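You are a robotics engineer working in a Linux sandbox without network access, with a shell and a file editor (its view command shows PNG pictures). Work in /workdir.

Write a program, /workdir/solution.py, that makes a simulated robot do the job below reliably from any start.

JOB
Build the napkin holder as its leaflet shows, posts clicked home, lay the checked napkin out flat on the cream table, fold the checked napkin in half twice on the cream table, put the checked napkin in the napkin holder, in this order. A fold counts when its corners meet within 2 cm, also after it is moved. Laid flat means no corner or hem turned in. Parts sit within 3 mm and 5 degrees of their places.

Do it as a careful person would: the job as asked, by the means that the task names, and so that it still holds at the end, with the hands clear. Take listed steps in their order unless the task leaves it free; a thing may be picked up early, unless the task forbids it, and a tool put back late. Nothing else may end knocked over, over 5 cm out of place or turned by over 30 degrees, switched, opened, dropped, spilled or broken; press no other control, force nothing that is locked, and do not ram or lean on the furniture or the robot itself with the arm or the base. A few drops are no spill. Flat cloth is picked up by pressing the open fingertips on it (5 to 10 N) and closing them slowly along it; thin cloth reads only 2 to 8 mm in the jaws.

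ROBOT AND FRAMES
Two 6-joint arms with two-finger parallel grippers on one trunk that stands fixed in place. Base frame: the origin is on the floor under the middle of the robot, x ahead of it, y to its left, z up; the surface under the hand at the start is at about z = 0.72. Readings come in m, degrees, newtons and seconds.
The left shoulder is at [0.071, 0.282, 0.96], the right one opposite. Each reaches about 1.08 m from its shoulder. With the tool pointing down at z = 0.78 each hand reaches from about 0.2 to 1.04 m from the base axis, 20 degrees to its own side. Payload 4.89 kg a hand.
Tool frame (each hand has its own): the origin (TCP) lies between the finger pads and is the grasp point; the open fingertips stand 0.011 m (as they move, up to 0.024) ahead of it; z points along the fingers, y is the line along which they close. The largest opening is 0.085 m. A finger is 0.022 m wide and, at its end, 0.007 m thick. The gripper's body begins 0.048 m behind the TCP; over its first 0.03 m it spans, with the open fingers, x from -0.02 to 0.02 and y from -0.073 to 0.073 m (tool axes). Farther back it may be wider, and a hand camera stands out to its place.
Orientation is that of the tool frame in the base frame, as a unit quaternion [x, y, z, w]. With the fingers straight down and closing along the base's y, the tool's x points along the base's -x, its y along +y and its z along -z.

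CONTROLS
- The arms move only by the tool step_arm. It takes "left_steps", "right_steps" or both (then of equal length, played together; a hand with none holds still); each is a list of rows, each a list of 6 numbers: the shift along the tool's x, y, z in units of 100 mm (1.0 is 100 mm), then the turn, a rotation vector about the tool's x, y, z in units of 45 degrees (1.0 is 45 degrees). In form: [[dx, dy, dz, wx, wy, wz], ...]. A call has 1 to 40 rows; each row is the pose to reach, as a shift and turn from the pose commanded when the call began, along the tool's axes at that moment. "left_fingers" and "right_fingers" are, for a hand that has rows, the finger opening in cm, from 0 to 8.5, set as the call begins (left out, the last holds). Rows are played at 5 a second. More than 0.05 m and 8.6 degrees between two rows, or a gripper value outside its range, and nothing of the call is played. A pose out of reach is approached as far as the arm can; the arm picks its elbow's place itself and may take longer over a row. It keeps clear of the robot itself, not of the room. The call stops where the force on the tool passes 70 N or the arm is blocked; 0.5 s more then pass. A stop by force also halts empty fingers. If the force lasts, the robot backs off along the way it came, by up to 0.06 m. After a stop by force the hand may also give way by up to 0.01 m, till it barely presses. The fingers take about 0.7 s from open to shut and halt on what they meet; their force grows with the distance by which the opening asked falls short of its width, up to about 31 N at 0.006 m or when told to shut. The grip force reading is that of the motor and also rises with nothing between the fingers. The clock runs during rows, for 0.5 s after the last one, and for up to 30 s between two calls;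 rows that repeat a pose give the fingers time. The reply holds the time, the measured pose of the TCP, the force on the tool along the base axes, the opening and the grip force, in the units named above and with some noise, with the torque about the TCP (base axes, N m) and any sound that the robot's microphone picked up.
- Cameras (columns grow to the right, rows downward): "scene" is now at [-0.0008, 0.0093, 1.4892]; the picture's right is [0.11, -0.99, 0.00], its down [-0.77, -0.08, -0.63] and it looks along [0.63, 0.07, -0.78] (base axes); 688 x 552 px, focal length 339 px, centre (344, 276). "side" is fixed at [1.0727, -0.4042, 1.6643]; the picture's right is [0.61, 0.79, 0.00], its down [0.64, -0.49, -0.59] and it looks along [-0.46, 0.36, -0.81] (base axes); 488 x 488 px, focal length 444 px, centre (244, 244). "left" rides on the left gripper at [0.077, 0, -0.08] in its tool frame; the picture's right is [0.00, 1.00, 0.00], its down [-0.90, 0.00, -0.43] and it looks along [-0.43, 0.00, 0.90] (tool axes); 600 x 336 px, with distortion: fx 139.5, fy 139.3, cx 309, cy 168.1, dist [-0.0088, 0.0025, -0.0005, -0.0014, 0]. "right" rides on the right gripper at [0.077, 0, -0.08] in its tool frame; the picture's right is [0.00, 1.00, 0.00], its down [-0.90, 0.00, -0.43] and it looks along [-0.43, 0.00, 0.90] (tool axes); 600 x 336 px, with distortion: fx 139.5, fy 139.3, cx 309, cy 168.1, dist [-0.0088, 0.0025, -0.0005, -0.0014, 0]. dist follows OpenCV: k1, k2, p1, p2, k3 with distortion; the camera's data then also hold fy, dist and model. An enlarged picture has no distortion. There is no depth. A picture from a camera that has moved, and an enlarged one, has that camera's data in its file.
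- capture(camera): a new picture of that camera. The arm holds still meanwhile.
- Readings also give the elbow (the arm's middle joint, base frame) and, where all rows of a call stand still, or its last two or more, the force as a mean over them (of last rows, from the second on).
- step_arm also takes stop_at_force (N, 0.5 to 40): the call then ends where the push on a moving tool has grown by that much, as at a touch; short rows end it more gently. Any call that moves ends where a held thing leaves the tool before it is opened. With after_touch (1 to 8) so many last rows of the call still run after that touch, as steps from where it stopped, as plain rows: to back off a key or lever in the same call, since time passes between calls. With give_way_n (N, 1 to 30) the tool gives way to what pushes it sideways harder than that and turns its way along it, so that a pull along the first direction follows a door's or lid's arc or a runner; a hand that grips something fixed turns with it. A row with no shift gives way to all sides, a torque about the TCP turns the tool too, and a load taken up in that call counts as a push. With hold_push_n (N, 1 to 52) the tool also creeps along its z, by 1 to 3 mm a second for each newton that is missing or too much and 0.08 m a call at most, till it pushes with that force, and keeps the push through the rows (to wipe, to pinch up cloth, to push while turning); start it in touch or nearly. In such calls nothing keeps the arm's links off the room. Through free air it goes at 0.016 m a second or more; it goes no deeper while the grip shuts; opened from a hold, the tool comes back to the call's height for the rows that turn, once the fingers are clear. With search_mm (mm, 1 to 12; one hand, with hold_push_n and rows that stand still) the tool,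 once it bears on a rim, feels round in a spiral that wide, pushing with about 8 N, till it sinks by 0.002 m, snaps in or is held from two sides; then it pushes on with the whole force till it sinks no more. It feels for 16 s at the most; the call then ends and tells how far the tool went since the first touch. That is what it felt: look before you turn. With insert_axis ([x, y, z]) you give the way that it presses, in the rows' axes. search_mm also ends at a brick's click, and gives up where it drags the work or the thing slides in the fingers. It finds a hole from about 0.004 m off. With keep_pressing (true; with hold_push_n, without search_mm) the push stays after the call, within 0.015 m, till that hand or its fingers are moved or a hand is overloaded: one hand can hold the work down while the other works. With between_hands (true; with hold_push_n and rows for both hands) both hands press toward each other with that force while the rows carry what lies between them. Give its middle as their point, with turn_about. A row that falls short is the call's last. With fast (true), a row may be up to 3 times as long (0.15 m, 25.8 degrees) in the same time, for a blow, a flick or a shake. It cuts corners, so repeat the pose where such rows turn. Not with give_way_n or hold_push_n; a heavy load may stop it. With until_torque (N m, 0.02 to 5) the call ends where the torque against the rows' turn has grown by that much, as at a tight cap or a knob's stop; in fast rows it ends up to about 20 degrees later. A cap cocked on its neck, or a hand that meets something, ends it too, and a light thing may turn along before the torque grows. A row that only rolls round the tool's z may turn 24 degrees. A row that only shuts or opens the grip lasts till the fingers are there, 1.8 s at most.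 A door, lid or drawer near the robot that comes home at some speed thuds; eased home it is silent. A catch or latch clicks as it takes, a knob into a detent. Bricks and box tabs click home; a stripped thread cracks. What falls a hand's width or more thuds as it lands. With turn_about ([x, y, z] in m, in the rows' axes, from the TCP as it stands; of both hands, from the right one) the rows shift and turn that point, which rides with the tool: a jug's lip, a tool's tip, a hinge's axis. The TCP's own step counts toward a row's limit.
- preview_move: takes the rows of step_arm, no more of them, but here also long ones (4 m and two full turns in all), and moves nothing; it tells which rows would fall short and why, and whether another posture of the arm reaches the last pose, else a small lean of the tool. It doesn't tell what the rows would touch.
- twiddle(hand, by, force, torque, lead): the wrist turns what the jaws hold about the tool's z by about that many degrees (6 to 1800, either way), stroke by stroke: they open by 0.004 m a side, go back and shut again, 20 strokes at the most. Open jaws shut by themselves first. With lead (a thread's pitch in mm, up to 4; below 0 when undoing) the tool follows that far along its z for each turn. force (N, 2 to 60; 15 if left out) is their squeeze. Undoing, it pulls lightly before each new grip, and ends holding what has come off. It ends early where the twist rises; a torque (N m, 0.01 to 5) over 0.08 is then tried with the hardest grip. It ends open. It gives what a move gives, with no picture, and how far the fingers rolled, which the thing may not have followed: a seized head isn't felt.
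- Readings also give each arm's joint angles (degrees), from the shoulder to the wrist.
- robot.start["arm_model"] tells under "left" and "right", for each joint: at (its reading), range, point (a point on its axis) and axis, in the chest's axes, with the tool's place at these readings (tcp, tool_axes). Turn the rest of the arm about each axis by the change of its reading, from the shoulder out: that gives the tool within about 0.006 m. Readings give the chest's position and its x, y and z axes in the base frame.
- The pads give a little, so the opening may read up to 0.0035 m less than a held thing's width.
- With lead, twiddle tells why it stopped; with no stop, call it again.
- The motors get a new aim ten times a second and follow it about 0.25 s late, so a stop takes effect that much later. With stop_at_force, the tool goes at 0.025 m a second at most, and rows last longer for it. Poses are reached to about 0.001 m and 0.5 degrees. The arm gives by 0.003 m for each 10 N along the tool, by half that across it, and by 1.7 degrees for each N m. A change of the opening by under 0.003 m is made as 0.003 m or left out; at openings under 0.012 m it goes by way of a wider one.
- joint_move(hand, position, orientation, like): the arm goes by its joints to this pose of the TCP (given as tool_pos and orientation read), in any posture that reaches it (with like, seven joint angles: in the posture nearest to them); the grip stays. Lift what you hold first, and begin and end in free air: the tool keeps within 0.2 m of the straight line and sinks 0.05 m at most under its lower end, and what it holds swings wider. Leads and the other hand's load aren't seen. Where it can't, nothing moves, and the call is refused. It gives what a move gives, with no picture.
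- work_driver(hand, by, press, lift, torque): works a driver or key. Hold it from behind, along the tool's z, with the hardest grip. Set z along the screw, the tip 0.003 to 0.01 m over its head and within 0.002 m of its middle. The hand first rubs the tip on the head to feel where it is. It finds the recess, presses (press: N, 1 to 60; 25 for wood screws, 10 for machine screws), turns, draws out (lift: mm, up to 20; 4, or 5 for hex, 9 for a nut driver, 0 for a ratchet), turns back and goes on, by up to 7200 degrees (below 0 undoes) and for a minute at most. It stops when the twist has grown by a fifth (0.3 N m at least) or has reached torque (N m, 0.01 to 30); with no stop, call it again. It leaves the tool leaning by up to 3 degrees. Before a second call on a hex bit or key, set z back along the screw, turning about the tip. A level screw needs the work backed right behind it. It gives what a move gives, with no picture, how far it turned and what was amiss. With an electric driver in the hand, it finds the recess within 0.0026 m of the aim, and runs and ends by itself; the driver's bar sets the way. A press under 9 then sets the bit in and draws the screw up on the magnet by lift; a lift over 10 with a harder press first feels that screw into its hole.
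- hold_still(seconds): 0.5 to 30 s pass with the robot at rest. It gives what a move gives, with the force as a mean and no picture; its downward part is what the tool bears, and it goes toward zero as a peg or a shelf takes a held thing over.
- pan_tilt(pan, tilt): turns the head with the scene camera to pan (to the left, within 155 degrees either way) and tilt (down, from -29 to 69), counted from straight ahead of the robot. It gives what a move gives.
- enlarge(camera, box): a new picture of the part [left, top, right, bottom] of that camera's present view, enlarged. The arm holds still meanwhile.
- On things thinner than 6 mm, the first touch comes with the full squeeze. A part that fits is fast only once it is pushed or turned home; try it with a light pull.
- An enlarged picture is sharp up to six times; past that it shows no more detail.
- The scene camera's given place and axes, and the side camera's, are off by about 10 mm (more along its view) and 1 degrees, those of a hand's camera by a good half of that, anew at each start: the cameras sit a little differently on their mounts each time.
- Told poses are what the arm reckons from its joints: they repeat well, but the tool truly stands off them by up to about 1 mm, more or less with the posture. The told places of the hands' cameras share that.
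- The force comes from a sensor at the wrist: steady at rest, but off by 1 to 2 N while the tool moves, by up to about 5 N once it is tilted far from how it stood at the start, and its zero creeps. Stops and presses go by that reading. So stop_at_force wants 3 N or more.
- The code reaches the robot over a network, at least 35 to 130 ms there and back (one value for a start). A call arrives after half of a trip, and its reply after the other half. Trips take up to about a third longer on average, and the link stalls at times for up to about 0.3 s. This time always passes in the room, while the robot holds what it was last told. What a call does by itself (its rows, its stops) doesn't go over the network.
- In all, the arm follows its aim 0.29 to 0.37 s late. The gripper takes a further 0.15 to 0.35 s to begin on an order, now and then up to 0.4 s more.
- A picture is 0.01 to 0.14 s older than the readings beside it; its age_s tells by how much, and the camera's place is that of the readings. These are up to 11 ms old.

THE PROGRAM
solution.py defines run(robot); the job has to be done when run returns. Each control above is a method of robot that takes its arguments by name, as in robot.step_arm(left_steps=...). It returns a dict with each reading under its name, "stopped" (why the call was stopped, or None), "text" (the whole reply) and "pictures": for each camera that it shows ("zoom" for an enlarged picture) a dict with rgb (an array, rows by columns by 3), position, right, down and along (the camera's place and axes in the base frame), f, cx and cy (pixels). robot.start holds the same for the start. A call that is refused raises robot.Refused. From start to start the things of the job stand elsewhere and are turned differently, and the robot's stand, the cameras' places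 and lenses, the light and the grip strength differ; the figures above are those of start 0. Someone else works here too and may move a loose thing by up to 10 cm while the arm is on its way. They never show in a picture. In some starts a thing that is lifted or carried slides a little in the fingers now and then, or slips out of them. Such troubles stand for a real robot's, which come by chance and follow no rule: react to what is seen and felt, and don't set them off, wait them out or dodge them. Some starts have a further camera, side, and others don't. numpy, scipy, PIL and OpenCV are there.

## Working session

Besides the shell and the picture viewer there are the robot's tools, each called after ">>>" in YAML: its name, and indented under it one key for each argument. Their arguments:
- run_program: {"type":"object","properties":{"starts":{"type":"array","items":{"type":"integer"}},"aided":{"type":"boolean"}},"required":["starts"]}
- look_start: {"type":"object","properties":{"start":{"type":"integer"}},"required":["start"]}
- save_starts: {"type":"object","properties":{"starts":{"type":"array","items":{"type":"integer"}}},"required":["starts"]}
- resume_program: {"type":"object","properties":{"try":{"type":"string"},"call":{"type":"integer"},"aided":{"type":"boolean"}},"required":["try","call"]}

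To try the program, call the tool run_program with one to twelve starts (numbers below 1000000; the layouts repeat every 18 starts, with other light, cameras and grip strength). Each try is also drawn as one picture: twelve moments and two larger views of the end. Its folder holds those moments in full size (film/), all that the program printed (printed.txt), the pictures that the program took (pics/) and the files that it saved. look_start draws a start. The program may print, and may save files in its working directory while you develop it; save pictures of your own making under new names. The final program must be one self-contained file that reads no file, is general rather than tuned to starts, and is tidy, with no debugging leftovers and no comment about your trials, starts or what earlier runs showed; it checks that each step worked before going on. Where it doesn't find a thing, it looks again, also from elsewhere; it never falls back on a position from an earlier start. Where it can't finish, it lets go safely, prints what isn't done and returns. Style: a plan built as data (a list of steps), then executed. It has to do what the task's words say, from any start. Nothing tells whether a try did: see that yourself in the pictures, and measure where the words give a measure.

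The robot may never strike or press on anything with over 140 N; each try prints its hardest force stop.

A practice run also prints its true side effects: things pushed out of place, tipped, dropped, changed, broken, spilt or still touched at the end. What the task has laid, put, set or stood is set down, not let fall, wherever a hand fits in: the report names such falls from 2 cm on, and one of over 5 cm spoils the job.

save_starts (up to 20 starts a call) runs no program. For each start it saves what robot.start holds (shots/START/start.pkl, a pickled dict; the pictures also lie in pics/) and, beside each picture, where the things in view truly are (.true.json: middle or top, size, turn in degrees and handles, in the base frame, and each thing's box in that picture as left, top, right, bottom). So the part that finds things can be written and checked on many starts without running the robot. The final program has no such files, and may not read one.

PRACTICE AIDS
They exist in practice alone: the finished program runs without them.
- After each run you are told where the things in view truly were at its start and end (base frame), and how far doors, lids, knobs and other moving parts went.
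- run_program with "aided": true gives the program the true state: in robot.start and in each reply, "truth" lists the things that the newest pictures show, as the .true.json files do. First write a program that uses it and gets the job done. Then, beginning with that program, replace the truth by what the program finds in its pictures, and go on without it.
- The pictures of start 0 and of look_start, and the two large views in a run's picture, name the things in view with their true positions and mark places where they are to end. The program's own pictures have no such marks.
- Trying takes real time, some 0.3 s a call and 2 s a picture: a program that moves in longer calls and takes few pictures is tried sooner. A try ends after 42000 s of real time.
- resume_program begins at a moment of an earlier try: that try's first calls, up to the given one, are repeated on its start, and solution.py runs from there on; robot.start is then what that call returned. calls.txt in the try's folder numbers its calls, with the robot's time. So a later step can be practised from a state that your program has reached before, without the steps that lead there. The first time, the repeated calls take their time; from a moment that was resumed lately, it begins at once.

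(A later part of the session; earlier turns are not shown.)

```bash
cd /workdir && cat src/cloth.py
```

```text
# ---------------------------------------------------------------- a place for the napkin

AHEAD, LEFT = vec(1, 0, 0), vec(0, 1, 0)
SIDES = {"left": 1, "right": -1}


def look_down(bench, middle, distance, half=None):
    """A picture from as straight above the place as either hand's camera can get."""
    options, blocks = [], bench.blocks()
    for hand, yaw, lean in itertools.product(HANDS, (0, 90, -90, 170, -170), range(0, 60, 10)):
        root = bench.rig.arms[hand].root
        axes = turn(direction(heading(middle - root) - 90), lean) @ facing(yaw)
        tool = bench.eyes[hand].aim(middle, distance, axes, 0.07)
        if bench.room(hand, tool, 0.085, blocks) > 0.02:
            options.append((lean + abs(yaw) / 40 + 3 * norm(middle - root), hand, tool))
    if not options:
        raise Trouble("no camera gets over that place")
    _, hand, tool = min(options, key=lambda option: option[0])
    bench.take_over(hand)
    bench.travel(hand, tool, fingers=0.085)
    return bench.eyes[hand].look(None if half is None else area(middle, half, 0))


def map_table(bench):
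    """A plan of the table, and which of its cells are bare or bear only the holder or the napkin."""
    plan = Plan(bench.holder[:3, 3], 0.9, 0.01)
    free = on_holder(bench, plan.grid(), 0.03)
    for y in (-0.35, 0, 0.4):
        view = look_down(bench, at_height(bench.holder[:3, 3] + LEFT * y, TABLE), 0.5)
        maps = colour_maps(view)
        free |= plan.draw(view, maps["table"]) > 0.5
        free |= ndimage.binary_dilation(plan.draw(view, maps["napkin"]) > 0.5, iterations=3)
        dbg(view, 'map')
    return plan, ndimage.binary_closing(free, iterations=2) & (inside(bench.table, plan.grid()) > 0)


def on_holder(bench, points, margin):
    return np.abs(apply(np.linalg.inv(bench.holder), points)[..., :2]).max(-1) < SLAB.half[0] + margin


def strain(bench, spot):
    """How awkward it is for the arms to work on a napkin that is spread out about the spot."""
    total = 0.0
    for hand, side in SIDES.items():
        near, far = (norm(at_height(spot + vec(x, side * SIDE / 2, 0) - bench.rig.arms[hand].root, 0))
                     for x in (-SIDE / 2, SIDE / 2))
        total += (max(0, far - 0.8) / 0.1) ** 2 + (max(0, 0.42 - near) / 0.07) ** 2
    return total + (max(0, 0.52 - spot[0]) / 0.06) ** 2 + (max(0, abs(spot[1]) - 0.12) / 0.1) ** 2


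def make_room(bench):
    """Choose a free spot for the napkin that both hands reach, and slide the holder to the right of it."""
    bench.heap = None
    check_holder(bench)
    plan, free = map_table(bench)
    places, holder = plan.grid(), bench.holder[:3, 3]
    behind = places[~free & (inside(bench.table, places) > 0.04) & (places[..., 0] > bench.back)]
    bench.back_end = behind[:, 1].max(initial=-2.0) + 0.03

    def clear(middle, half):
        low, high = (np.rint(plan.cells(middle + side * vec(*half, 0))).astype(int) for side in (-1, 1))
        return min(low) >= 0 and free[low[0]:high[0] + 1, low[1]:high[1] + 1].mean() > 0.995

    runs = [run for run in np.arange(0, 0.6, 0.01) if clear(holder - LEFT * (run + 0.15), (0.1, 0.03))]
    run = 0.01 * sum(np.isclose(runs, 0.01 * np.arange(len(runs))))
    spots = [spot for spot in places[free] if holder[1] - run < spot[1] - 0.36 and clear(spot, (0.17, 0.21))]
    if not spots:
        raise Trouble("there is no room on the table for the napkin")

    def cost(spot):
        shift = max(0, holder[1] - spot[1] + 0.41)
        return strain(bench, spot) + shift + 40 * max(0, shift - run) + 2 * (not clear(spot, (0.18, 0.24)))

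    bench.spot = min(spots, key=cost)
    shift = min(run, holder[1] - bench.spot[1] + 0.41)
    note('room', bench.spot, 'run', run, 'shift', shift, 'back', bench.back, bench.back_end, 'holder', holder)
    dbg_map(free)
    if shift > 0.02:
        pull_holder(bench, RIGHT_SLAT, -LEFT * shift)


def handy(bench, leeway):
    """The place, within the leeway of the spot, where something smaller than the whole napkin is best reached."""
    return bench.spot + AHEAD * np.clip(min(0.63, bench.back - 0.1) - bench.spot[0], -leeway, leeway)


def see_napkin(bench):
    """The napkin's outline on the table; where it is not all in view, the camera follows it or searches."""
    places = [bench.spot + LEFT * y for y in (0, 0.3, -0.3, -0.6)]
    middle, distance = bench.napkin if bench.napkin is not None else places[1], 0.46

    def allowed(points):
        hidden = (points[..., 0] > bench.back + 0.01) & (points[..., 1] < bench.back_end - 0.03)
        return (inside(bench.table, points) > -0.02) & ~on_holder(bench, points, 0.005) & ~hidden

    for _ in range(6):
        view = look_down(bench, middle, distance, 0.55 * distance)
        napkin, whole = trace(view, middle, allowed)
        dbg_cloth(bench, view, napkin, whole)
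        if whole and norm(napkin.middle - middle) < 0.12:
            bench.napkin = at_height(napkin.middle, TABLE)
            return napkin
        if napkin is None and not places:
            break
        middle = places.pop(0) if napkin is None else at_height(napkin.middle, TABLE)
        distance = min(distance + 0.04, 0.56)
    raise Trouble("the napkin does not show on the table")


# ---------------------------------------------------------------- hands on cloth

def touching(point, axes, opening=0.0):
    """The tool pose whose fingertips stand over the point, with their lowest edge at its height."""
    drop = 0.011 * abs(axes[2, 0]) + (opening / 2 + 0.007) * abs(axes[2, 1])
    return pose(point + UP * drop - axes[:, 2] * tip_reach(opening), axes)


def fingertips(bench, hand):
    return apply(bench.rig.tool(hand), UP * tip_reach(bench.rig.opening(hand)))


def reaching(bench, hand, point, axes, opening=0.0):
    """Like touching, with the tool swung out of these axes as little as the arm needs."""
    arm = bench.rig.arms[hand]
    pivot = direction(heading(point - arm.root) - 90)
    tools = [touching(point, turn(pivot, swing) @ axes, opening) for swing in (0, 10, -10, 20, -20, 30, 40, 50, 60)]
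    return next((tool for tool in tools if arm.margin(tool) > 9), max(tools, key=arm.margin))


def contacts(bench, hand, point, across, yaw, opening):
    """The poses, cheapest first with their cost, that put both fingertips on the table about the point, to close
    along `across`; `yaw` is the turn of the hand that is preferred."""
    found, arm, blocks = [], bench.rig.arms[hand], bench.blocks()[1:]
    for side, tilt in itertools.product((90, -90), (0, 15, -15, 28, -28, 40, -40)):
        axes = facing(heading(across) + side, tilt)
        tool = touching(at_height(point - axes[:, 0] * 0.011 * np.sign(tilt), TABLE), axes, opening)
        if min(bench.room(hand, shifted(tool, shift), 0.06, blocks) for shift in (across * 0.03, -across * 0.03, UP * 0.1)) > 0:
            found.append((abs(tilt) / 20 + (abs(arm.yaw(tool) - yaw) / 100) ** 2 + max(0, 12 - arm.margin(tool)) / 8, tool))
    return sorted(found, key=lambda contact: contact[0])


def apart(bench, tools):
    """The least distance between the two hands and arms in these poses."""
    balls = []
    for hand, tool in tools.items():
        own, joints = hand_balls(0.06), bench.rig.arms[hand].solve(tool)[1]
        links = np.linspace(joints[:-1], joints[1:], 5).reshape(-1, 3)
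        balls.append(np.r_[np.c_[apply(tool, own[:, :3]), own[:, 3]], np.c_[links, np.full(len(links), 0.065)]])
    first, second = balls[0][:, None], balls[1]
    return (np.linalg.norm((first - second)[..., :3], axis=2) - (first + second)[..., 3]).min()


def both_contacts(bench, points, acrosses, opening):
    """The cheapest pair of contacts for the two hands, with their cameras outside, as (cost, tools)."""
    turned = heading(points[0] - points[1]) - 90
    options = [contacts(bench, hand, point, across, turned - 90 * SIDES[hand], opening)[:4]
               for hand, point, across in zip(HANDS, points, acrosses)]
    for left, right in sorted(itertools.product(*options), key=lambda pair: pair[0][0] + pair[1][0]):
        tools = dict(zip(HANDS, (left[1], right[1])))
        if all(apart(bench, {hand: shifted(tools[hand], -across * drag) for hand, across in zip(HANDS, acrosses)}) > 0.012
               for drag in (0, opening / 2)):
            return left[0] + right[0], tools
    return np.inf, None


def hover(bench, tools, opening):
    """Bring one hand or both to 0.1 m over these poses."""
    rig = bench.rig
    if len(tools) == 1:
        bench.take_over(*tools)
    else:
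        across = unit(at_height((tools["left"] - tools["right"])[:3, 3], 0))
        for hand in sorted(HANDS, key=lambda hand: abs(rig.place(hand)[1])):
            waiting = apply(tools[hand], UP * TIP) + across * 0.08 * SIDES[hand] + UP * 0.14
            bench.travel(hand, reaching(bench, hand, waiting, tools[hand][:3, :3]), fingers=opening)
    for hand, tool in tools.items():
        bench.travel(hand, shifted(tool, UP * 0.1), fingers=opening)


def check_unmoved(bench, hand, napkin):
    """Make sure, from close by, that the napkin still lies as it was seen."""
    view, rim = bench.eyes[hand].look(napkin.rim), napkin.rim[::5]
    rim = rim[np.linalg.norm(rim - fingertips(bench, hand), axis=1) < 0.22]
    inward = np.array([unit(napkin.middle - point) for point in rim])
    within, beyond = blueness(view, rim + inward * 0.016), blueness(view, rim - inward * 0.016)
    wrong = np.sum(within < 0.1) + np.sum(beyond > 0.35)
    note('unmoved', wrong, np.isfinite(within).sum())
    if wrong > 0.2 * np.isfinite(within).sum():
        raise Trouble("the napkin is no longer where it was")


def press_on(bench, tools):
    """Lower the fingertips from above these poses till they press on the cloth."""
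    rig = bench.rig
    rig.follow({hand: [shifted(tool, UP * 0.025)] for hand, tool in tools.items()}, speed=0.12)
    rig.follow({hand: [shifted(tool, UP * 0.002)] for hand, tool in tools.items()}, speed=0.025, stop_at_force=6)
    rig.stay(list(tools), 4, hold_push_n=PUSH)


def holding(bench, hand):
    return 0.0007 < bench.rig.opening(hand) < 0.02


def pinch(bench, tools, drags):
    """Pinch the cloth up; while it shuts, each hand moves by its drag."""
    rig = bench.rig
    press_on(bench, tools)
    longest = max(norm(drag) for drag in drags.values())
    rig.follow({hand: [shifted(rig.tool(hand), drags[hand])] for hand in tools}, speed=max(longest / 4, 0.001),
               rest=1, fingers=0.008, hold_push_n=PUSH)
    rig.stay(list(tools), 3, fingers=0)
    note('pinch', [rig.opening(hand) for hand in tools])
    if not all(holding(bench, hand) for hand in tools):
        release(bench, list(tools), 0.06, UP * 0.012, UP * 0.1)
        raise Trouble("the fingers did not catch the cloth")


def release(bench, hands, opening, *shifts):
    """Open the fingers and draw them off the cloth."""
    rig = bench.rig
    rig.stay(hands, 5, fingers=opening)
    rig.follow({hand: [shifted(rig.tool(hand), shift) for shift in shifts] for hand in hands}, speed=0.1)


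def carry(bench, stops, speed):
    """Move the cloth through the stops, each a tool pose by hand."""
    reply = bench.rig.follow({hand: [stop[hand] for stop in stops] for hand in stops[0]}, speed=speed)
    if reply["stopped"] or not all(holding(bench, hand) for hand in stops[0]):
        raise Trouble("the cloth has slipped from the fingers")
    if any(norm(bench.rig.place(hand) - tool[:3, 3]) > 0.012 for hand, tool in stops[-1].items()):
        raise Trouble("the hands did not get there with the cloth")


def leaning(way, degrees):
    """The turn that swings the fingertips back against that way."""
    return turn(direction(heading(way) + 90), degrees)


def abreast(bench, middle, half, bearing, axes, opening=0.0):
    """Poses for hands that hold the cloth at `half` from the middle, on a line of that bearing; `axes` is by hand."""
    flare = (len(axes) - 1) * max(0, 0.095 - half) * 330
    return {hand: reaching(bench, hand, middle + direction(bearing) * half * SIDES[hand],
                           leaning(direction(bearing), flare * SIDES[hand]) @ axes[hand], opening) for hand in axes}


def held_line(bench, hands):
    """The middle, on the table, of what the hands hold, half their distance and the bearing of the line between."""
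    first, last = (at_height(fingertips(bench, hand), TABLE) for hand in (hands[0], hands[-1]))
    return (first + last) / 2, norm(first - last) / 2, heading(first - last)


def put_cloth_down(bench):
    """Lay whatever cloth the hands still hold on the free spot, and let go."""
    rig = bench.rig
    hands = [hand for hand in HANDS if holding(bench, hand)]
    if not hands:
        return
    for hand in set(HANDS) - set(hands):
        rig.nudge(hand, UP * 0.08)
        bench.park(hand)
    middle, half, bearing = held_line(bench, hands)
    axes, height = {hand: facing(rig.arms[hand].yaw(rig.tool(hand))) for hand in hands}, 0.42
    stops = [abreast(bench, place, half, bearing, axes, 0.06) for place in
             (middle + UP * height, bench.spot + vec(-0.12, 0, height), bench.spot + vec(0.08, 0, 0.025))]
    for stop in stops:
        rig.follow({hand: [stop[hand]] for hand in hands}, speed=0.15)
    release(bench, hands, 0.06, UP * 0.12)
    bench.napkin, bench.trail, bench.folds = bench.spot, -AHEAD, 0


# ---------------------------------------------------------------- laying the napkin out flat

BITE = 0.055
PUSH = 6


def bites(bench, napkin, inset):
    """Where the fingers could pinch a tip of the outline, as (merit, tip, middle of the fingers, way out)."""
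    found = []
    for (tip, out, sharpness), skew in itertools.product(napkin.tips(), (0, 30, -30)):
        point = tip - out * inset
        out = turn(UP, skew) @ out
        point = point - out * BITE / 2
        while inside(bench.table, point + out * BITE / 2) < 0.012 and norm(point - tip) < 0.1:
            point = point - out * 0.005
        if napkin.depth(point - out * (BITE / 2 + 0.005))[0] > 0.004:
            trailing = 0 if bench.trail is None else ramp((tip - napkin.middle) @ bench.trail, -0.1, 0.2)
            found.append((sharpness + trailing + 2 * norm(tip - napkin.middle) - abs(skew) / 150, tip, point, out))
    return sorted(found, key=lambda bite: -bite[0])


def best_pair(bench, napkin, choices):
    """The two bites that most look like the ends of one hem, as (merit, tools, ways out)."""
    pairs, best, hemness = [], (-np.inf, None, None), {}
    for left, right in itertools.permutations(choices[:18], 2):
        chord, key = left[1] - right[1], (*left[1], *right[1])
        if abs(heading(chord) - 90) < 70 and 0.13 < norm(chord) < SIDE + 0.025:
            hemness[key] = hemness.get(key) or napkin.hemness(left[1], right[1])
            pairs.append((left[0] + right[0] + 1.5 * hemness[key] + 3 * norm(chord), left, right))
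    for merit, left, right in sorted(pairs, key=lambda pair: -pair[0]):
        if merit > best[0]:
            cost, tools = both_contacts(bench, (left[2], right[2]), (left[3], right[3]), BITE)
            best = max(best, (merit - 0.15 * cost, tools, dict(zip(HANDS, (left[3], right[3])))), key=lambda b: b[0])
    return best


def spread_with_one_hand(bench, choices):
    """Hang the napkin from one tip, which untangles it, and draw it out across the table."""
    options = [(0.3 * cost - merit, hand, tool, out) for merit, _, point, out in choices[:3] for hand in HANDS
               for cost, tool in contacts(bench, hand, point, out, 0, BITE)[:1]]
    if not options:
        raise Trouble("no hand reaches the napkin")
    _, hand, tool, out = min(options, key=lambda option: option[0])
    dbg_plan('one', {hand: tool})
    hover(bench, {hand: tool}, BITE)
    pinch(bench, {hand: tool}, {hand: -out * BITE / 2})
    way, start = -LEFT * SIDES[hand], held_line(bench, [hand])[0]
    middle = handy(bench, 0.04)
    axes = facing(bench.rig.arms[hand].yaw(tool))
    carry(bench, [{hand: reaching(bench, hand, start + UP * z, axes)} for z in (0.15, 0.3, 0.46)], 0.15)
    carry(bench, [{hand: reaching(bench, hand, middle + way * s + UP * z, facing(0), 0.06)}
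                  for s, z in ((-0.23, 0.46), (-0.23, 0.39), (0.16, 0.04), (0.2, 0.018))], 0.15)
    release(bench, [hand], 0.06, UP * 0.12)
    bench.napkin, bench.trail = middle, -way


def spread_with_both_hands(bench, tools, outs):
    """Hang the napkin taut between the hands and draw it onto the table, away from the robot."""
    rig, spot = bench.rig, bench.spot
    dbg_plan('two', tools)
    hover(bench, tools, BITE)
    pinch(bench, tools, {hand: -outs[hand] * BITE / 2 for hand in HANDS})
    start, half, bearing = held_line(bench, HANDS)
    yaws = {hand: rig.arms[hand].yaw(tools[hand]) for hand in HANDS}
    end = spot + AHEAD * 0.105
    hang = vec(max(end[0] - 0.4, 0.22), end[1], TABLE)
    above = vec(max(hang[0], spot[0] - 0.1), end[1], TABLE)

    def lifted(share, z):
        axes = {hand: facing(yaw + share * (-90 * SIDES[hand] - yaw)) for hand, yaw in yaws.items()}
        return abreast(bench, start + share * (above - start) + UP * z, half, bearing + share * (90 - bearing), axes)

    carry(bench, [lifted(0, 0.06), lifted(0.3, 0.2), lifted(0.65, 0.33), lifted(1, 0.41)], 0.15)
    rig.follow({hand: [shifted(rig.tool(hand), LEFT * side * max(0.17 - half, 0.01))] for hand, side in SIDES.items()},
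               speed=0.025, stop_at_force=3)
    half = max(half, held_line(bench, HANDS)[1] - 0.004)
    note('span', round(2 * half, 3))
    way = ((0, 0.41, 90), (0, 0.32, 90), (0.25, 0.25, 85), (0.5, 0.175, 75), (0.7, 0.115, 65), (0.9, 0.05, 55), (1, 0.008, 45))
    carry(bench, [abreast(bench, hang + share * (end - hang) + UP * z, half, 90,
                          {hand: facing(-yaw * side) for hand, side in SIDES.items()}, 0.06 * share) for share, z, yaw in way], 0.15)
    release(bench, HANDS, 0.06, UP * 0.12)
    bench.napkin, bench.trail = spot, -AHEAD


def spread(bench, napkin, first):
    """Take the napkin up by its tips and lay it out anew; it takes deeper bites where the fingers miss."""
    choices = bites(bench, napkin, 0.02 if first else 0.013)
    _, tools, outs = (0, None, None) if first else best_pair(bench, napkin, choices)
    if tools is None:
        spread_with_one_hand(bench, choices)
    else:
        spread_with_both_hands(bench, tools, outs)


def sweep(bench, napkin, gap, point, out):
    """Smooth the cloth out to the point: one fingertip holds it down while the other strokes outward."""
    rig, narrow, wide = bench.rig, 0.014, 0.084
    point = point + (napkin.corners.mean(0) - point - out * (out @ (napkin.corners.mean(0) - point))) * 0.06
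    farthest = np.clip(2 * gap + 0.012, 0.068, 0.17)
    for back in np.linspace(farthest, 0.068, 1 + int(np.ceil((farthest - 0.075) / 0.05))):
        start = point - out * (back - narrow / 2)
        options = [(cost + 2 * (rig.place(hand)[2] > TABLE + 0.2), hand, tool) for hand in HANDS
                   for cost, tool in contacts(bench, hand, start + out * 0.02, out, rig.arms[hand].yaw(rig.tool(hand)), narrow)[:1]]
        if not options:
            return
        _, hand, tool = min(options, key=lambda option: option[0])
        tool = shifted(tool, -out * 0.02)
        dbg_plan('sweep', {hand: tool})
        bench.take_over(hand)
        bench.travel(hand, shifted(tool, UP * 0.06), fingers=narrow)
        press_on(bench, {hand: tool})
        rig.nudge(hand, out * (wide - narrow) / 2, speed=0.015, fingers=wide, hold_push_n=6)
        rig.nudge(hand, UP * 0.06, speed=0.12)


def smooth(bench, napkin):
    """Sweep out what is turned in on top, for as long as that helps; the corners are always swept."""
    swept = False
    for _ in range(4):
        if not napkin.roughly_square or napkin.flat and swept:
            break
        gaps, chosen = napkin.gaps(), []
        for gap in sorted(gaps, key=lambda gap: -gap[0]):
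            if gap[0] > 0.009 and all(norm(gap[1] - other[1]) > 0.1 for other in chosen):
                chosen.append(gap)
        if not swept:
            chosen += [gap for gap in gaps[:4] if all(norm(gap[1] - other[1]) > 0.02 for other in chosen)]
        for gap in sorted(chosen, key=lambda gap: gap[1][1] < napkin.middle[1]):
            sweep(bench, napkin, *gap)
        before, napkin, swept = napkin, see_napkin(bench), True
        if napkin.share < before.share + 0.004 and not before.flat:
            break
    return napkin


def lay_flat(bench):
    """Spread and smooth the napkin, round by round, till its whole square shows."""
    bench.folds, napkin = 0, see_napkin(bench)
    for _ in range(12):
        napkin = smooth(bench, napkin)
        if napkin.flat and inside(bench.table, napkin.rim).min() > 0 and fold_line(bench, napkin) is not None:
            return
        try:
            spread(bench, napkin, bench.trail is None)
        except Trouble as trouble:
            note('TROUBLE', trouble)
            put_cloth_down(bench)
        napkin = see_napkin(bench)
    raise Trouble("the napkin does not come flat")


# ---------------------------------------------------------------- folding it and putting it away

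FOLD_BITE = 0.06


def fold_line(bench, napkin):
    """Poses for the two hands near the ends of the napkin's middle line, or None."""
    corners = napkin.corners
    k = int(np.argmax((corners + np.roll(corners, -1, 0))[:, 1]))
    hems = [(corners[(k + i) % 4], corners[(k + i + 1) % 4]) for i in (0, 2)]
    ends = [(first + second) / 2 for first, second in hems]
    inward = unit(ends[1] - ends[0]) * 0.03
    return both_contacts(bench, (ends[0] + inward, ends[1] - inward), [unit(b - a) for a, b in hems], FOLD_BITE)[1]


def fold(bench, napkin, tools, middle, way):
    """Pinch up the napkin's middle line, so that its halves hang together, and lay it down that way about `middle`."""
    rig, hands = bench.rig, list(tools)
    dbg_plan('fold', tools)
    hover(bench, tools, FOLD_BITE)
    check_unmoved(bench, hands[0], napkin)
    pinch(bench, tools, {hand: np.zeros(3) for hand in hands})
    bench.folds = -1
    start, half, bearing = held_line(bench, hands)
    yaws = {hand: rig.arms[hand].yaw(tools[hand]) for hand in hands}
    carry(bench, [abreast(bench, start + UP * 0.19, half, bearing, {hand: facing(yaw) for hand, yaw in yaws.items()})], 0.12)
    axes = {hand: facing(yaw + wrap(heading(way) + 90 - yaw, 180)) for hand, yaw in yaws.items()}
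    carry(bench, [abreast(bench, middle + way * s + UP * z, half, 90, {hand: leaning(way, lean) @ axes[hand] for hand in hands})
                  for s, z, lean in ((-0.11, 0.19, 0), (-0.11, 0.16, 0), (-0.09, 0.125, 0), (0.02, 0.028, 20), (0.05, 0.008, 35))], 0.1)
    release(bench, hands, 0.02, way * 0.035 + UP * 0.02, way * 0.05 + UP * 0.1)
    bench.napkin, bench.trail = middle, -way


def fold_once(bench):
    napkin = see_napkin(bench)
    tools = fold_line(bench, napkin) if napkin.flat else None
    if tools is None:
        bench.folds = -1
        raise Trouble("the napkin no longer lies flat within reach")
    fold(bench, napkin, tools, handy(bench, 0.06) + AHEAD * 0.02, -AHEAD)
    if not see_napkin(bench).measures(SIDE, SIDE / 2):
        raise Trouble("the halves do not meet")
    bench.folds = 1


def fold_again(bench):
    napkin = see_napkin(bench)
    middle, long, _ = napkin.box()
    options = contacts(bench, "right", middle, unit(long), 0, FOLD_BITE) if napkin.measures(SIDE, SIDE / 2) else []
    if not options:
        bench.folds = -1
        raise Trouble("the napkin no longer lies folded within reach")
    fold(bench, napkin, {"right": options[0][1]}, handy(bench, 0.06), -LEFT)
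    if not see_napkin(bench).measures(SIDE / 2, SIDE / 2):
        raise Trouble("the quarters do not meet")
    bench.folds = 2


def scoop(bench, napkin):
    """Take the folded napkin by its last fold, with one finger slid underneath so that all layers are held."""
    rig, opening = bench.rig, 0.04
    middle, *sides = napkin.box()
    side = max(sides, key=lambda side: abs(side[1]))
    out = -unit(side) * np.sign(side[1])
    edge = napkin.rim[np.argmin(np.linalg.norm(napkin.rim - middle - out * norm(side) / 2, axis=1))]
    axes = leaning(out, 48) @ facing(heading(out) + 90)
    low = axes[:, 1] * -np.sign(axes[2, 1])

    def lower_finger(outside, height):
        point = at_height(edge + out * outside, TABLE + height)
        return pose(point - low * (opening / 2 + 0.007) - axes[:, 2] * tip_reach(opening), axes)

    if bench.room("right", lower_finger(0.03, 0.002), opening, bench.blocks()[1:]) < 0:
        bench.folds = -1
        raise Trouble("the hand can't get under the napkin's fold")
    hover(bench, {"right": lower_finger(0.03, 0)}, opening)
    check_unmoved(bench, "right", napkin)
    rig.move("right", lower_finger(0.03, 0.008), speed=0.1)
    rig.nudge("right", -UP * 0.015, speed=0.02, stop_at_force=3)
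    height = rig.place("right")[2] - lower_finger(0, 0)[2, 3] + 0.001
    rig.move("right", lower_finger(-0.014, height), speed=0.03)
    rig.stay("right", 4, fingers=0)
    note('scoop', round(height * 1000, 1), rig.opening("right"))
    if not holding(bench, "right"):
        release(bench, ["right"], opening, out * 0.04 + UP * 0.01, out * 0.04 + UP * 0.1)
        raise Trouble("the fingers did not catch the fold")
    return out


def see_into_holder(bench):
    """The outline of the napkin in the holder, or None."""
    view = look_down(bench, bench.holder[:3, 3], 0.36, 0.17)
    napkin, _ = trace(view, bench.holder[:3, 3], lambda points: on_holder(bench, points, 0.08), PLATE_TOP + 0.008)
    dbg_cloth(bench, view, napkin, True)
    return napkin


def put_away(bench):
    """Carry the folded napkin over to the holder and lay it in."""
    check_holder(bench, "right")
    napkin = see_napkin(bench)
    if not napkin.measures(SIDE / 2, SIDE / 2):
        bench.folds = -1
        raise Trouble("the napkin no longer lies folded")
    out = scoop(bench, napkin)
    bench.folds = -1

    def stops(origin, way, steps):
        return [{"right": reaching(bench, "right", origin + way * s + UP * z, leaning(way, lean) @ facing(heading(way) + 90))}
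                for s, z, lean in steps]

    carry(bench, stops(held_line(bench, ["right"])[0], out, ((-0.03, 0.06, 35), (-0.11, 0.19, 0), (-0.11, 0.25, 0))), 0.1)
    way = -bench.holder[:3, 1]
    carry(bench, stops(bench.holder[:3, 3], way, ((-0.075, 0.24, 0), (-0.075, 0.155, 0), (-0.06, 0.125, 0),
                                                  (0.04, 0.04, 15), (0.063, 0.018, 22))), 0.1)
    release(bench, ["right"], 0.02, way * 0.018 + UP * 0.045, way * 0.018 + UP * 0.12)
    napkin = see_into_holder(bench)
    if napkin is None or not on_holder(bench, napkin.rim, -0.018).all():
        raise Trouble("the napkin does not lie in the holder")
```

```bash
cd /workdir && cat src/e28.py src/main.py src/dev.py src/rs.py; sed -n 1,110p src/fold.py
```

```text
RUN = int(os.path.basename(os.getcwd())[:3]) if START >= 0 else 54
def state(bench, tag, hands=(), box=(235, 120, 385, 260)):
    rig = bench.rig
    for h in hands or ['left']:
        pic = rig.call('enlarge', camera=h, box=list(box))['pictures']['zoom']
        if hands: cv2.imwrite(f's{rig.n:03d}{h[0]}_{tag}.jpg', pic['rgb'][:, 100:-100, ::-1])
        t = truth(rig, 'checked napkin')
    if t:
        c = np.array(t[0]['own_corners'])
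        note(tag, ((c - (0, 0, TABLE)) * 1000).round().astype(int).tolist(), 'd', [round(1000 * norm(c[i] - c[j])) for i, j in ((0, 1), (1, 2), (2, 3), (3, 0), (0, 2), (1, 3))], 'o', [rig.opening(h) for h in HANDS])
def swung(tools, middle, way, path):
    tips = [apply(tools[h], UP * TIP) for h in HANDS]
    turned = turn(UP, wrap(heading(way) + 90 - heading(tips[0] - tips[1]), 180))
    return [{h: pose(middle + way * s + UP * z, leaning(way, lean) @ turned) @ shifted(tools[h], -(tips[0] + tips[1]) / 2) for h in HANDS} for s, z, lean in path]
def here(bench): return {h: bench.rig.tool(h) for h in HANDS}
def strip_corners(napkin):
    middle, long, short = napkin.box(); long, short = long * np.sign(long[0]) / 2, short * np.sign(short[1]) / 2
    def corner(a, b):
        p = middle + long * a * 0.82 + short * b * 0.65
        return at_height(napkin.edge(p, long * a) + napkin.edge(p, short * b) - p, TABLE)
    return [corner(-1, 1), corner(1, 1), corner(1, -1), corner(-1, -1)]
def line_tools(bench, napkin, bite, inset=0.012):
    a, b, c, d = strip_corners(napkin); mid = (a + b + c + d) / 4
    ends = [at_height(napkin.edge(mid, e - mid), TABLE) for e in ((a + b) / 2, (c + d) / 2)]; inward = unit(ends[1] - ends[0]) * inset
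    return both_contacts(bench, (ends[0] + inward, ends[1] - inward), [unit(b - a), unit(c - d)], bite)[1]
def gather(bench, tools, push, to=0.008):
    rig = bench.rig
    rig.follow({h: [shifted(t, UP * 0.025)] for h, t in tools.items()}, speed=0.12)
    rig.follow({h: [shifted(t, UP * 0.003)] for h, t in tools.items()}, speed=0.025, stop_at_force=6)
    rig.stay(HANDS, 5, hold_push_n=push)
    note('load', [(rig.state[h + '_ft_force'], rig.state[h + '_wrist_torque']) for h in HANDS])
    state(bench, 'on', HANDS)
    rig.stay(HANDS, 5, fingers=to, hold_push_n=push)
def run(robot):
    bench = revive(robot, '032_start28', 74); rig = bench.rig
    bite, push, twice = [(0.06, 6, False), (0.06, 14, False), (0.045, 10, False), (0.06, 10, True)][RUN % 4 - 2]
    note('variant', bite, push, twice)
    napkin = see_napkin(bench)
    c = napkin.corners - napkin.corners.mean(0)
    A, B, C, D = [napkin.corners[np.argmax(c @ vec(x, y, 0))] for x, y in ((-1, 1), (1, 1), (1, -1), (-1, -1))]
    ends = (B + C) / 2, (A + D) / 2; inward = unit(ends[1] - ends[0]) * 0.03
    tools = {h: touching(at_height(p - AHEAD * 0.01, TABLE), facing(heading(-inward), 27), 0.06) for h, p in zip(HANDS, (ends[0] + inward, ends[1] - inward))}
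    dbg_plan('fold', tools); hover(bench, tools, 0.06)
    pinch(bench, tools, {h: np.zeros(3) for h in HANDS})
    glide(bench, [{h: shifted(rig.tool(h), UP * 0.18) for h in HANDS}], 0.12)
    draw_taut(bench, held_line(bench, HANDS)[2], 0.008); state(bench, 'hang1')
    bench.napkin = vec(0.785, 0.10, TABLE)
    carry(bench, swung(here(bench), bench.napkin + UP * 0.004, LEFT, LANDING), 0.1)
    release(bench, HANDS, 0.02, vec(0, 0.035, 0.02), vec(0, 0.05, 0.12))
    bench.park('right')
    napkin = see_napkin(bench)
    tools = line_tools(bench, napkin, bite); dbg_plan('fold', tools); hover(bench, tools, bite)
    if twice:
        gather(bench, tools, push, 0.03); state(bench, 'half', HANDS)
        glide(bench, [{h: shifted(rig.tool(h), UP * 0.008) for h in HANDS}], 0.05)
        release(bench, HANDS, 0.05, UP * 0.1)
        napkin = see_napkin(bench)
        tools = line_tools(bench, napkin, bite); dbg_plan('fold', tools); hover(bench, tools, bite)
    gather(bench, tools, push)
    rig.stay(HANDS, 3, fingers=0); state(bench, 'shut', HANDS)
    glide(bench, [{h: shifted(rig.tool(h), UP * 0.18) for h in HANDS}], 0.1)
    state(bench, 'hang2', HANDS); note('tips', [fingertips(bench, h) - (0, 0, TABLE) for h in HANDS])
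    bench.napkin = vec(0.735, 0.07, TABLE); held = here(bench)
    stops = swung(held, bench.napkin, -AHEAD, [(s, z, max(l, 22)) for s, z, l in LANDING])
    carry(bench, stops[:3], 0.1); state(bench, 'touched')
    carry(bench, stops[3:], 0.1); state(bench, 'landed', ['left'])
    release(bench, HANDS, 0.025, vec(-0.035, 0, 0.02), vec(-0.05, 0, 0.12))
    napkin = see_napkin(bench)
    middle, *sides = napkin.box(); into = max(sides, key=lambda s: abs(s[0])); into = unit(into) * np.sign(into[0]); across = np.cross(UP, into)
    def jaws(depth):
        return {h: jaw_pose(Jaw(napkin.edge(middle + across * side * 0.06, -into) + across * side * 0.003 + into * depth, turn(UP, -6 * side) @ into, -side, 52), 0.045, 0.0015) for h, side in SIDES.items()}
    hover(bench, jaws(-0.03), 0.045)
    glide(bench, [{h: shifted(t, UP * 0.01) for h, t in jaws(-0.03).items()}], 0.1)
    glide(bench, [jaws(-0.03), jaws(0.025)], 0.03); state(bench, 'under', HANDS)
    rig.stay(HANDS, 5, fingers=0); state(bench, 'scooped', HANDS)
    held, start = here(bench), held_line(bench, HANDS)[0]
    glide(bench, swung(held, start, -into, ((-0.005, 0.06, -10), (-0.05, 0.14, -27), (-0.07, 0.2, -37))), 0.1); state(bench, 'hang3', HANDS)
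    glide(bench, swung(held, bench.napkin, -AHEAD, [(s, z + 0.004, -28) for s, z, lean in LANDING]), 0.1); state(bench, 'landed3')
    release(bench, HANDS, 0.02, vec(-0.012, 0, 0.04), vec(-0.012, 0, 0.12))
    see_napkin(bench)


# ---------------------------------------------------------------- the plan

Step = collections.namedtuple("Step", "name action arguments recovery attempts")


def recover_part(bench):
    sort_out_parts(bench)


def recover_napkin(bench):
    """Put the cloth down; tells the step to go back to if its folds are lost."""
    put_cloth_down(bench)
    return LAY_FLAT if bench.folds < 0 else None


def clear_hands(bench):
    for hand in HANDS:
        bench.park(hand)


LAY_FLAT = Step("lay the napkin out flat", lay_flat, (), recover_napkin, 2)
PLAN = [
    Step("find the base and its parts", get_bearings, (), None, 3),
    Step("click the far left post home", fit_part, (("post", 0),), recover_part, 5),
    Step("click the far right post home", fit_part, (("post", 3),), recover_part, 5),
    Step("click the near left post home", fit_part, (("post", 1),), recover_part, 5),
    Step("click the near right post home", fit_part, (("post", 2),), recover_part, 5),
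    Step("slide the left slat in", fit_part, (LEFT_SLAT,), recover_part, 5),
    Step("slide the right slat in", fit_part, (RIGHT_SLAT,), recover_part, 5),
    Step("slide the near slat in", fit_part, (NEAR_SLAT,), recover_part, 5),
    Step("slide the far slat in", fit_part, (FAR_SLAT,), recover_part, 5),
    Step("make room for the napkin", make_room, (), None, 3),
    LAY_FLAT,
    Step("fold the napkin in half", fold_once, (), recover_napkin, 5),
    Step("fold the napkin in half again", fold_again, (), recover_napkin, 5),
    Step("put the napkin in the holder", put_away, (), recover_napkin, 4),
    Step("take the hands away", clear_hands, (), None, 2),
]


def run(robot):
    bench, failures, index, recovery = Bench(robot), collections.Counter(), 0, None
    while index < len(PLAN):
        step = PLAN[index]
        try:
            earlier, recovery = recovery and recovery(bench), None
            if earlier:
                index = PLAN.index(earlier)
                continue
            note('STEP', step.name, round(time.time() - T0))
            step.action(bench, *step.arguments)
            index += 1
        except (Trouble, robot.Refused) as trouble:
            print(f"{step.name}: {trouble}")
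            note('TROUBLE', trouble)
            failures[index] += 1
            recovery = step.recovery
            if failures[index] >= step.attempts:
                print("Not done:", "; ".join(step.name for step in PLAN[index:]))
                return
    print("Done.", round(time.time() - T0))
import os, time, pickle
np.set_printoptions(precision=4, suppress=True, linewidth=150)
START = int(os.getcwd().split('start')[-1].split('_')[0]) if 'start' in os.getcwd() else -1
T0 = time.time()
_call = Rig.call
def _logged(self, name, **k):
    r = _call(self, name, **k)
    self.n = getattr(self, 'n', 0) + 1
    extra = [l for l in r['text'].split('\n') if not l.startswith(('t:', 'left_', 'right_', 'chest', 'head', 'left j', 'right j')) and 'times; it has' not in l]
    with open('log.txt', 'a') as f:
        f.write(f"#{self.n} t={self.state['t']} real={time.time()-T0:.0f} {name} " + str({a: (len(b) if a.endswith('_steps') else b) for a, b in k.items()}) + ''.join(
            f" | {h[0]} {self.state[h+'_tool_pos']} F{self.state[h+'_ft_force']} o={self.state[h+'_opening']} g={self.state[h+'_gripper_force']}" for h in HANDS if h + '_steps' in k) + ' ' + ' / '.join(extra) + '\n')
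    return r
Rig.call = _logged
def note(*a):
    with open('log.txt', 'a') as f:
        print('   >>', *a, file=f)
def truth(rig, name):
    return [t for t in rig.state.get('truth', []) if t['name'] == name]
def snap(rig, cam, p, rad, tag):
    "dev picture about world point p"
    if cam in HANDS:
        c = dict(f=139.5, cx=309, cy=168); d = apply(np.linalg.inv(rig.tool(cam)), p) - vec(.077, 0, -.08)
        v = vec(d[1], d @ vec(-.903, 0, -.43), d @ vec(-.43, 0, .903)); W, H = 600, 336
    else:
        if not hasattr(rig, 'sc') or rig.sc[0] != rig.state['head pan, tilt']:
            rig.sc = rig.state['head pan, tilt'], rig.call('capture', camera='scene')['pictures']['scene']
        c = rig.sc[1]; d = p - c['position']; v = vec(d @ c['right'], d @ c['down'], d @ c['along']); H, W = c['rgb'].shape[:2]
    u = c['cx'] + c['f'] * v[0] / v[2]; w = c['cy'] + c['f'] * v[1] / v[2]; r = c['f'] * rad / v[2]
    rx = min(r * W / H, W / 2); r = min(r, H / 2); u = np.clip(u, rx, W - rx); w = np.clip(w, r, H - r)
    pic = rig.call('enlarge', camera=cam, box=[int(u - rx), int(w - r), int(u + rx), int(w + r)])['pictures']['zoom']
    cv2.imwrite(f's{rig.n:03d}_{tag}.png', pic['rgb'][:, :, ::-1])
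    return pic
def dbg(view, tag, *things):
    global DBG
    DBG = globals().get('DBG', 0) + 1
    k = 2 if tag == 'stock' else 1
    im = cv2.resize(view.rgb, None, fx=k, fy=k, interpolation=cv2.INTER_CUBIC)
    for shape, frame in things:
        for p in visible_edges(view, shape, frame, [t for t in things if t[0] is not shape])[1]:
            cv2.circle(im, (int((p[0] * k + (k - 1) / 2) * 8), int((p[1] * k + (k - 1) / 2) * 8)), 5, (0, 255, 0), -1, cv2.LINE_AA, 3)
    cv2.imwrite(f'd{DBG:03d}_{tag}.jpg', im[:, :, ::-1])
    pickle.dump((dict(rgb=view.rgb, told=view.told, frame=view.frame, f=view.f, centre=view.centre, white=view.white, fingers=[(s.boxes, f) for s, f in view.fingers]), [(s.boxes, f) for s, f in things]), open(f'd{DBG:03d}_{tag}.pkl', 'wb'))
    note('pic', DBG, tag)
LAST = {}
def _px(napkin, p):
    c = napkin.plan.cells(p); return int((napkin.plan.count - c[1]) * 2), int((napkin.plan.count - c[0]) * 2)
def dbg_cloth(bench, view, napkin, whole):
    global DBG
    DBG = globals().get('DBG', 0) + 1
    t = truth(bench.rig, 'checked napkin'); t = t[0] if t else None
    pickle.dump((dict(rgb=view.rgb, told=view.told, frame=view.frame, f=view.f, centre=view.centre, white=view.white, fingers=[(s.boxes, f) for s, f in view.fingers]), []), open(f'd{DBG:03d}_cloth.pkl', 'wb'))
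    pickle.dump(dict(truth=t, table=bench.table, holder=bench.holder, spot=bench.spot, trail=bench.trail, back=(bench.back, bench.back_end), middle=None if napkin is None else napkin.middle, call=bench.rig.n, fitted=list(bench.fitted), eyes={h: (e.mount, e.trim, e.white, e.lens.f, e.lens.centre) for h, e in bench.eyes.items()}, more={k: v for k, v in vars(bench).items() if k not in ('rig', 'eyes', 'fitted', 'loose', 'load')}), open(f'd{DBG:03d}_state.pk', 'wb'))
    if napkin is None:
        cv2.imwrite(f'c{DBG:03d}.jpg', view.rgb[:, :, ::-1]); return note('pic', DBG, 'no napkin')
    im = np.nan_to_num(napkin.plan.draw(view, view.rgb.astype(np.float32)))[::-1, ::-1, ::-1].astype(np.uint8)
    im = cv2.resize(im, None, fx=2, fy=2, interpolation=cv2.INTER_CUBIC)
    for p in napkin.rim[::3]: cv2.circle(im, _px(napkin, p), 1, (0, 255, 255), -1)
    sq = napkin.share > 0.6
    if sq: cv2.polylines(im, [np.array([_px(napkin, p) for p in napkin.corners])], True, (0, 160, 0), 1)
    for k, p in enumerate(t['own_corners'] if t else []): cv2.circle(im, _px(napkin, np.array(p)), 5, (0, 0, 255), 2); cv2.putText(im, str(k), _px(napkin, np.array(p) + (0.01, 0, 0)), 0, 0.6, (0, 0, 255), 2)
    _, a, b = napkin.box()
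    text = f"#{bench.rig.n} a={napkin.share:.3f} box={norm(a):.3f}x{norm(b):.3f}" + (f" gap={max(g[0] for g in napkin.gaps()):.3f} sq={int(napkin.roughly_square)}" if sq else '') + (f" open={t['lies_open']} top={t['top_z']}" if t else '')
    u, v = _px(napkin, napkin.middle); u, v = np.clip(u, 270, 630), np.clip(v, 270, 630)
    LAST.update(im=im, napkin=napkin, name=f'c{DBG:03d}.jpg', crop=(slice(v - 270, v + 270), slice(u - 270, u + 270)))
    cv2.putText(im, text, (u - 268, v + 262), 0, 0.48, (0, 0, 0), 3); cv2.putText(im, text, (u - 268, v + 262), 0, 0.48, (255, 255, 255), 1)
    cv2.imwrite(LAST['name'], im[LAST['crop']])
    c = np.array(t['own_corners']) if t else None
    note('cloth', DBG, text, '' if whole else 'CUT', '' if t is None else f"d={[round(1000 * norm(c[i] - c[j])) for i, j in ((0, 1), (1, 2), (2, 3), (3, 0), (0, 2), (1, 3))]} z={(1000 * (c[:, 2] - TABLE)).round().astype(int).tolist()}")
def dbg_plan(tag, tools):
    for hand, T in tools.items():
        p = apply(T, UP * 0.02); y = T[:3, 1] * (0.008 if tag == 'sweep' else 0.028)
        if LAST:
            cv2.line(LAST['im'], _px(LAST['napkin'], p - y), _px(LAST['napkin'], p + y), (255, 0, 255) if hand == 'left' else (0, 255, 0), 3)
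            cv2.imwrite(LAST['name'], LAST['im'][LAST['crop']])
    note(tag, [(h[0], T[:2, 3].round(3).tolist(), round(swing_and_yaw(T[:3, :3])[1]), round(np.degrees(np.arccos(min(1, -T[2, 2]))))) for h, T in tools.items()])
def dbg_map(free):
    cv2.imwrite('map.png', cv2.resize(free[::-1, ::-1].astype(np.uint8) * 255, None, fx=2, fy=2, interpolation=cv2.INTER_NEAREST))
def dbg_hands(bench, tag, hands, box=(195, 90, 425, 280)):
    if not DETAIL: return
    for h in hands:
        pic = bench.rig.call('enlarge', camera=h, box=list(box))['pictures']['zoom']
        cv2.imwrite(f's{bench.rig.n:03d}{h[0]}_{tag}.jpg', pic['rgb'][:, 60:-60, ::-1])
        t = truth(bench.rig, 'checked napkin')
        if t:
            c = np.array(t[0]['own_corners']); k = apply(np.linalg.inv(bench.rig.tool(h)), c) * 1000
            note(tag, 'o', bench.rig.opening(h), ((c - (0, 0, TABLE)) * 1000).round().astype(int).tolist(), 'd', [round(1000 * norm(c[i] - c[j])) for i, j in ((0, 1), (1, 2), (2, 3), (3, 0), (0, 2), (1, 3))], 'tool', k[np.linalg.norm(k, axis=1) < 50].round().astype(int).tolist())
DETAIL = True
class Revived:
    def __init__(self, robot, start): self._r, self.start = robot, start
    def __getattr__(self, n): return getattr(self._r, n)
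def revive(robot, run, number):
    "a Bench as it was at picture `number` of that run"
    s = pickle.load(open(f'/workdir/runs/{run}/d{number:03d}_state.pk', 'rb'))
    start = dict(pickle.load(open('/workdir/shots/0/start.pkl', 'rb'))); start.update({k: v for k, v in robot.start.items() if k != 'pictures'})
    if 'eyes' not in s:
        start['pictures'] = {h: robot.capture(camera=h)['pictures'][h] for h in HANDS}
    bench = Bench(Revived(robot, start))
    if 'eyes' in s:
        for h in HANDS:
            e = bench.eyes[h]; e.mount, e.trim, e.white, e.lens.f, e.lens.centre = s['eyes'][h]
        bench.fitted = {k: POST if k[0] == 'post' else SLAT for k in s['fitted']}
        for k, v in s['more'].items(): setattr(bench, k, v)
    else:
        for l in open(f'/workdir/runs/{run}/log.txt'):
            if '>> calib' in l:
                bench.eyes[l.split()[2]].trim = jolted(np.eye(4), np.array(l.split('[')[1].split(']')[0].split(), float) / 1000)
        bench.fitted = {k: POST if k[0] == 'post' else SLAT for k in SEATS}
    bench.table, bench.holder, bench.spot, bench.trail = s['table'], s['holder'], s['spot'], s['trail']
    bench.back, bench.back_end = s['back']
    bench.napkin = None if s['middle'] is None else at_height(s['middle'], TABLE)
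    return bench
def peek(bench, hand, middle, distance=0.4):
    "picture of the napkin by this hand, leaving the other where it is"
    if 1:
        side = SIDES[hand]
        tool = bench.eyes[hand].aim(middle, distance, facing(0, 0, -side * 25), 0.07)
        bench.travel(hand, tool, fingers=0.085)
        view = bench.eyes[hand].look(area(middle, 0.24, 0))
    napkin, whole = trace(view, middle, lambda p: inside(bench.table, p) > -0.02)
    dbg_cloth(bench, view, napkin, whole)
    return napkin


# ---------------------------------------------------------------- folding the napkin

FOLD_BITE, GAPE, SLIT = 0.06, 0.08, 0.007
LANDING = ((-0.17, 0.19, 0), (-0.16, 0.15, 0), (-0.065, 0.112, 0), (0.02, 0.028, 20), (0.05, 0.008, 35))


def fold_line(bench, napkin):
    """Poses for the two hands near the ends of the napkin's middle line, or None."""
    around = napkin.corners - napkin.corners.mean(0)
    first = int(np.argmax(around @ (LEFT - AHEAD)))
    step = int(np.sign(np.cross(around[1], around[0])[2]))
    near_left, far_left, far_right, near_right = (napkin.corners[(first + step * k) % 4] for k in range(4))
    hems = unit(far_left - near_left), unit(far_right - near_right)
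    # The half that lands underneath loses a little in the bend, so it gets a little more.
    ends = (near_left + far_left) / 2 + hems[0] * 0.006, (near_right + far_right) / 2 + hems[1] * 0.006
    inward = unit(ends[1] - ends[0]) * 0.03
    return both_contacts(bench, (ends[0] + inward, ends[1] - inward), hems, FOLD_BITE)[1]


def fold_once(bench):
    """Pinch up the middle line, so that the halves hang together, and draw them onto the table towards the robot."""
    napkin = see_napkin(bench)
    tools = fold_line(bench, napkin) if napkin.flat else None
    if tools is None:
        bench.folds = -1
        raise Trouble("the napkin no longer lies flat within reach")
    dbg_plan('fold', tools)
    hover(bench, tools, FOLD_BITE)
    check_unmoved(bench, "left", napkin)
    bench.folds = -1
    pinch(bench, tools, {hand: np.zeros(3) for hand in HANDS})
    start, half, bearing = held_line(bench, HANDS)
    axes = {hand: facing(-90 * side) for hand, side in SIDES.items()}
    carry(bench, [abreast(bench, start + UP * 0.19, half, bearing, {hand: turn(UP, bearing - 90) @ axes[hand] for hand in HANDS})], 0.12)
    half = draw_taut(bench, bearing, 0.012)
    carry(bench, [abreast(bench, bench.strip - AHEAD * s + UP * z, half, 90, {hand: leaning(-AHEAD, lean) @ axes[hand] for hand in HANDS})
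                  for s, z, lean in LANDING], 0.1)
    release(bench, HANDS, 0.02, vec(-0.035, 0, 0.02), vec(-0.05, 0, 0.1))
    bench.napkin, bench.trail = bench.strip, AHEAD
    bench.seen = see_napkin(bench)
    if not bench.seen.measures(SIDE, SIDE / 2):
        raise Trouble("the halves do not meet")
    bench.folds = 1


def page_turn(jaw, height, corner, target, way, lean):
    """Poses that turn the held corner over onto the target, like a book's page, and end at that lean."""
    def mirrored(v):
        return v - 2 * way * (v @ way)

    start = jaw_pose(jaw, 0, height)
    end = jaw_pose(Jaw(target + mirrored(jaw.tip - corner), mirrored(jaw.into), -jaw.side, lean), 0, 0.009)
    (swing, yaw), (last_swing, _) = (swing_and_yaw(tool[:3, :3]) for tool in (start, end))
    turned = -2 * wrap(heading(jaw.into) - heading(way))
    first, last = (apply(tool, UP * TIP) for tool in (start, end))
    stops = []
    for share in np.arange(3, 21) / 20:
        axes = rotation(swing + share * (last_swing - swing)) @ facing(yaw + share * turned)
        tip = first + (last - first) * (1 - np.cos(np.pi * share)) / 2 + UP * (0.112 - height / 2) * np.sin(np.pi * share)
        stops.append(pose(tip - axes[:, 2] * TIP, axes))
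    return stops


class Turnover:
    """The poses that turn one end of the halved napkin onto the other. The `lifter` pinches that end's folded corner
    up; the `slider` gets a finger under the raised hems and slides along them to the open corner. The corners are,
    in turn: the folded one that moves, the one where it lands, the open one beside that and the open one that moves."""

    def __init__(self, bench, corners, lean):
        folded, far_folded, far_open, loose = corners
        way, along, across = unit(far_folded + far_open - folded - loose), unit(far_folded - folded), unit(loose - folded)
        sense = int(np.sign(np.cross(way, across)[2]))
        self.lifter, self.slider = HANDS[::-sense]
        self.way, self.end = way, (3 * (far_folded + far_open) + folded + loose) / 8

        edge = folded + along * 0.021
        pinches = [touching(edge + across * 0.005, facing(heading(across) + 90 * sense, tilt), 0.044) for tilt in (0, 10, 20, 30)]
        self.drag = across * 0.021
        self.pinch = next((tool for tool in pinches if bench.rig.arms[self.lifter].margin(shifted(tool, self.drag + UP * 0.1)) > 12), pinches[-1])
        # Raising the corner takes up cloth, so the hand gives way inward and the rest lies still.
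        slack = along * 0.011 + across * 0.004
        held = Jaw(edge + across * 0.024 + slack, turn(UP, 2 * sense) @ across, sense, 56)
        self.lifted = jaw_pose(held, 0, 0.04)

        into = turn(UP, -9 * sense) @ along
        outside, under, aside = (Jaw(folded + slack + across * a + along * b, into, sense, 57)
                                 for a, b in ((0.04, -0.04), (0.04, 0.025), (0.06, 0.025)))
        self.entry = [jaw_pose(jaw, GAPE) for jaw in (outside, under, aside)]
        self.narrowing = [(opening, jaw_pose(aside._replace(lean=54), opening, height)) for opening, height in ((0.042, 0.005), (SLIT, 0.011))]
        loose = loose + across * 0.008 + along * 0.003
        grip = Jaw(loose - across * 0.019 + along * 0.029, into, sense, 54)
        self.corner = jaw_pose(grip, SLIT, 0.011)
        self.turn = [{self.lifter: first, self.slider: second} for first, second in
                     zip(page_turn(held, 0.04, folded + slack, far_folded, way, 48), page_turn(grip, 0.013, loose, far_open, way, lean))]

        self.opened = {hand: shifted(tool, tool[:3, 1] * np.sign(tool[2, 1]) * 0.008) for hand, tool in self.turn[-1].items()}
        self.drawn = {hand: shifted(tool, -tool[:3, 2] * 0.02 - unit(at_height(tool[:3, 2], 0)) * 0.02) for hand, tool in self.opened.items()}
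        upright = facing(bench.rig.arms[self.slider].yaw(self.drawn[self.slider]))
        self.leaving = [reaching(bench, self.slider, far_open - way * s + UP * z, upright) for s, z in ((0, 0.1), (0.3, 0.22))]

    def moments(self):
        lifter, slider = self.lifter, self.slider
        yield {hand: (tool, 0.02) for hand, tool in self.drawn.items()}
        yield {lifter: (shifted(self.pinch, self.drag + UP * 0.1), 0.044)}
        for tool in [shifted(self.entry[0], UP * 0.08)] + self.entry[:2]:
            yield {lifter: (self.lifted, 0.01), slider: (tool, GAPE)}
        yield {lifter: (self.lifted, 0.01), slider: (self.corner, SLIT)}
        for stop in self.turn[1::4]:
```

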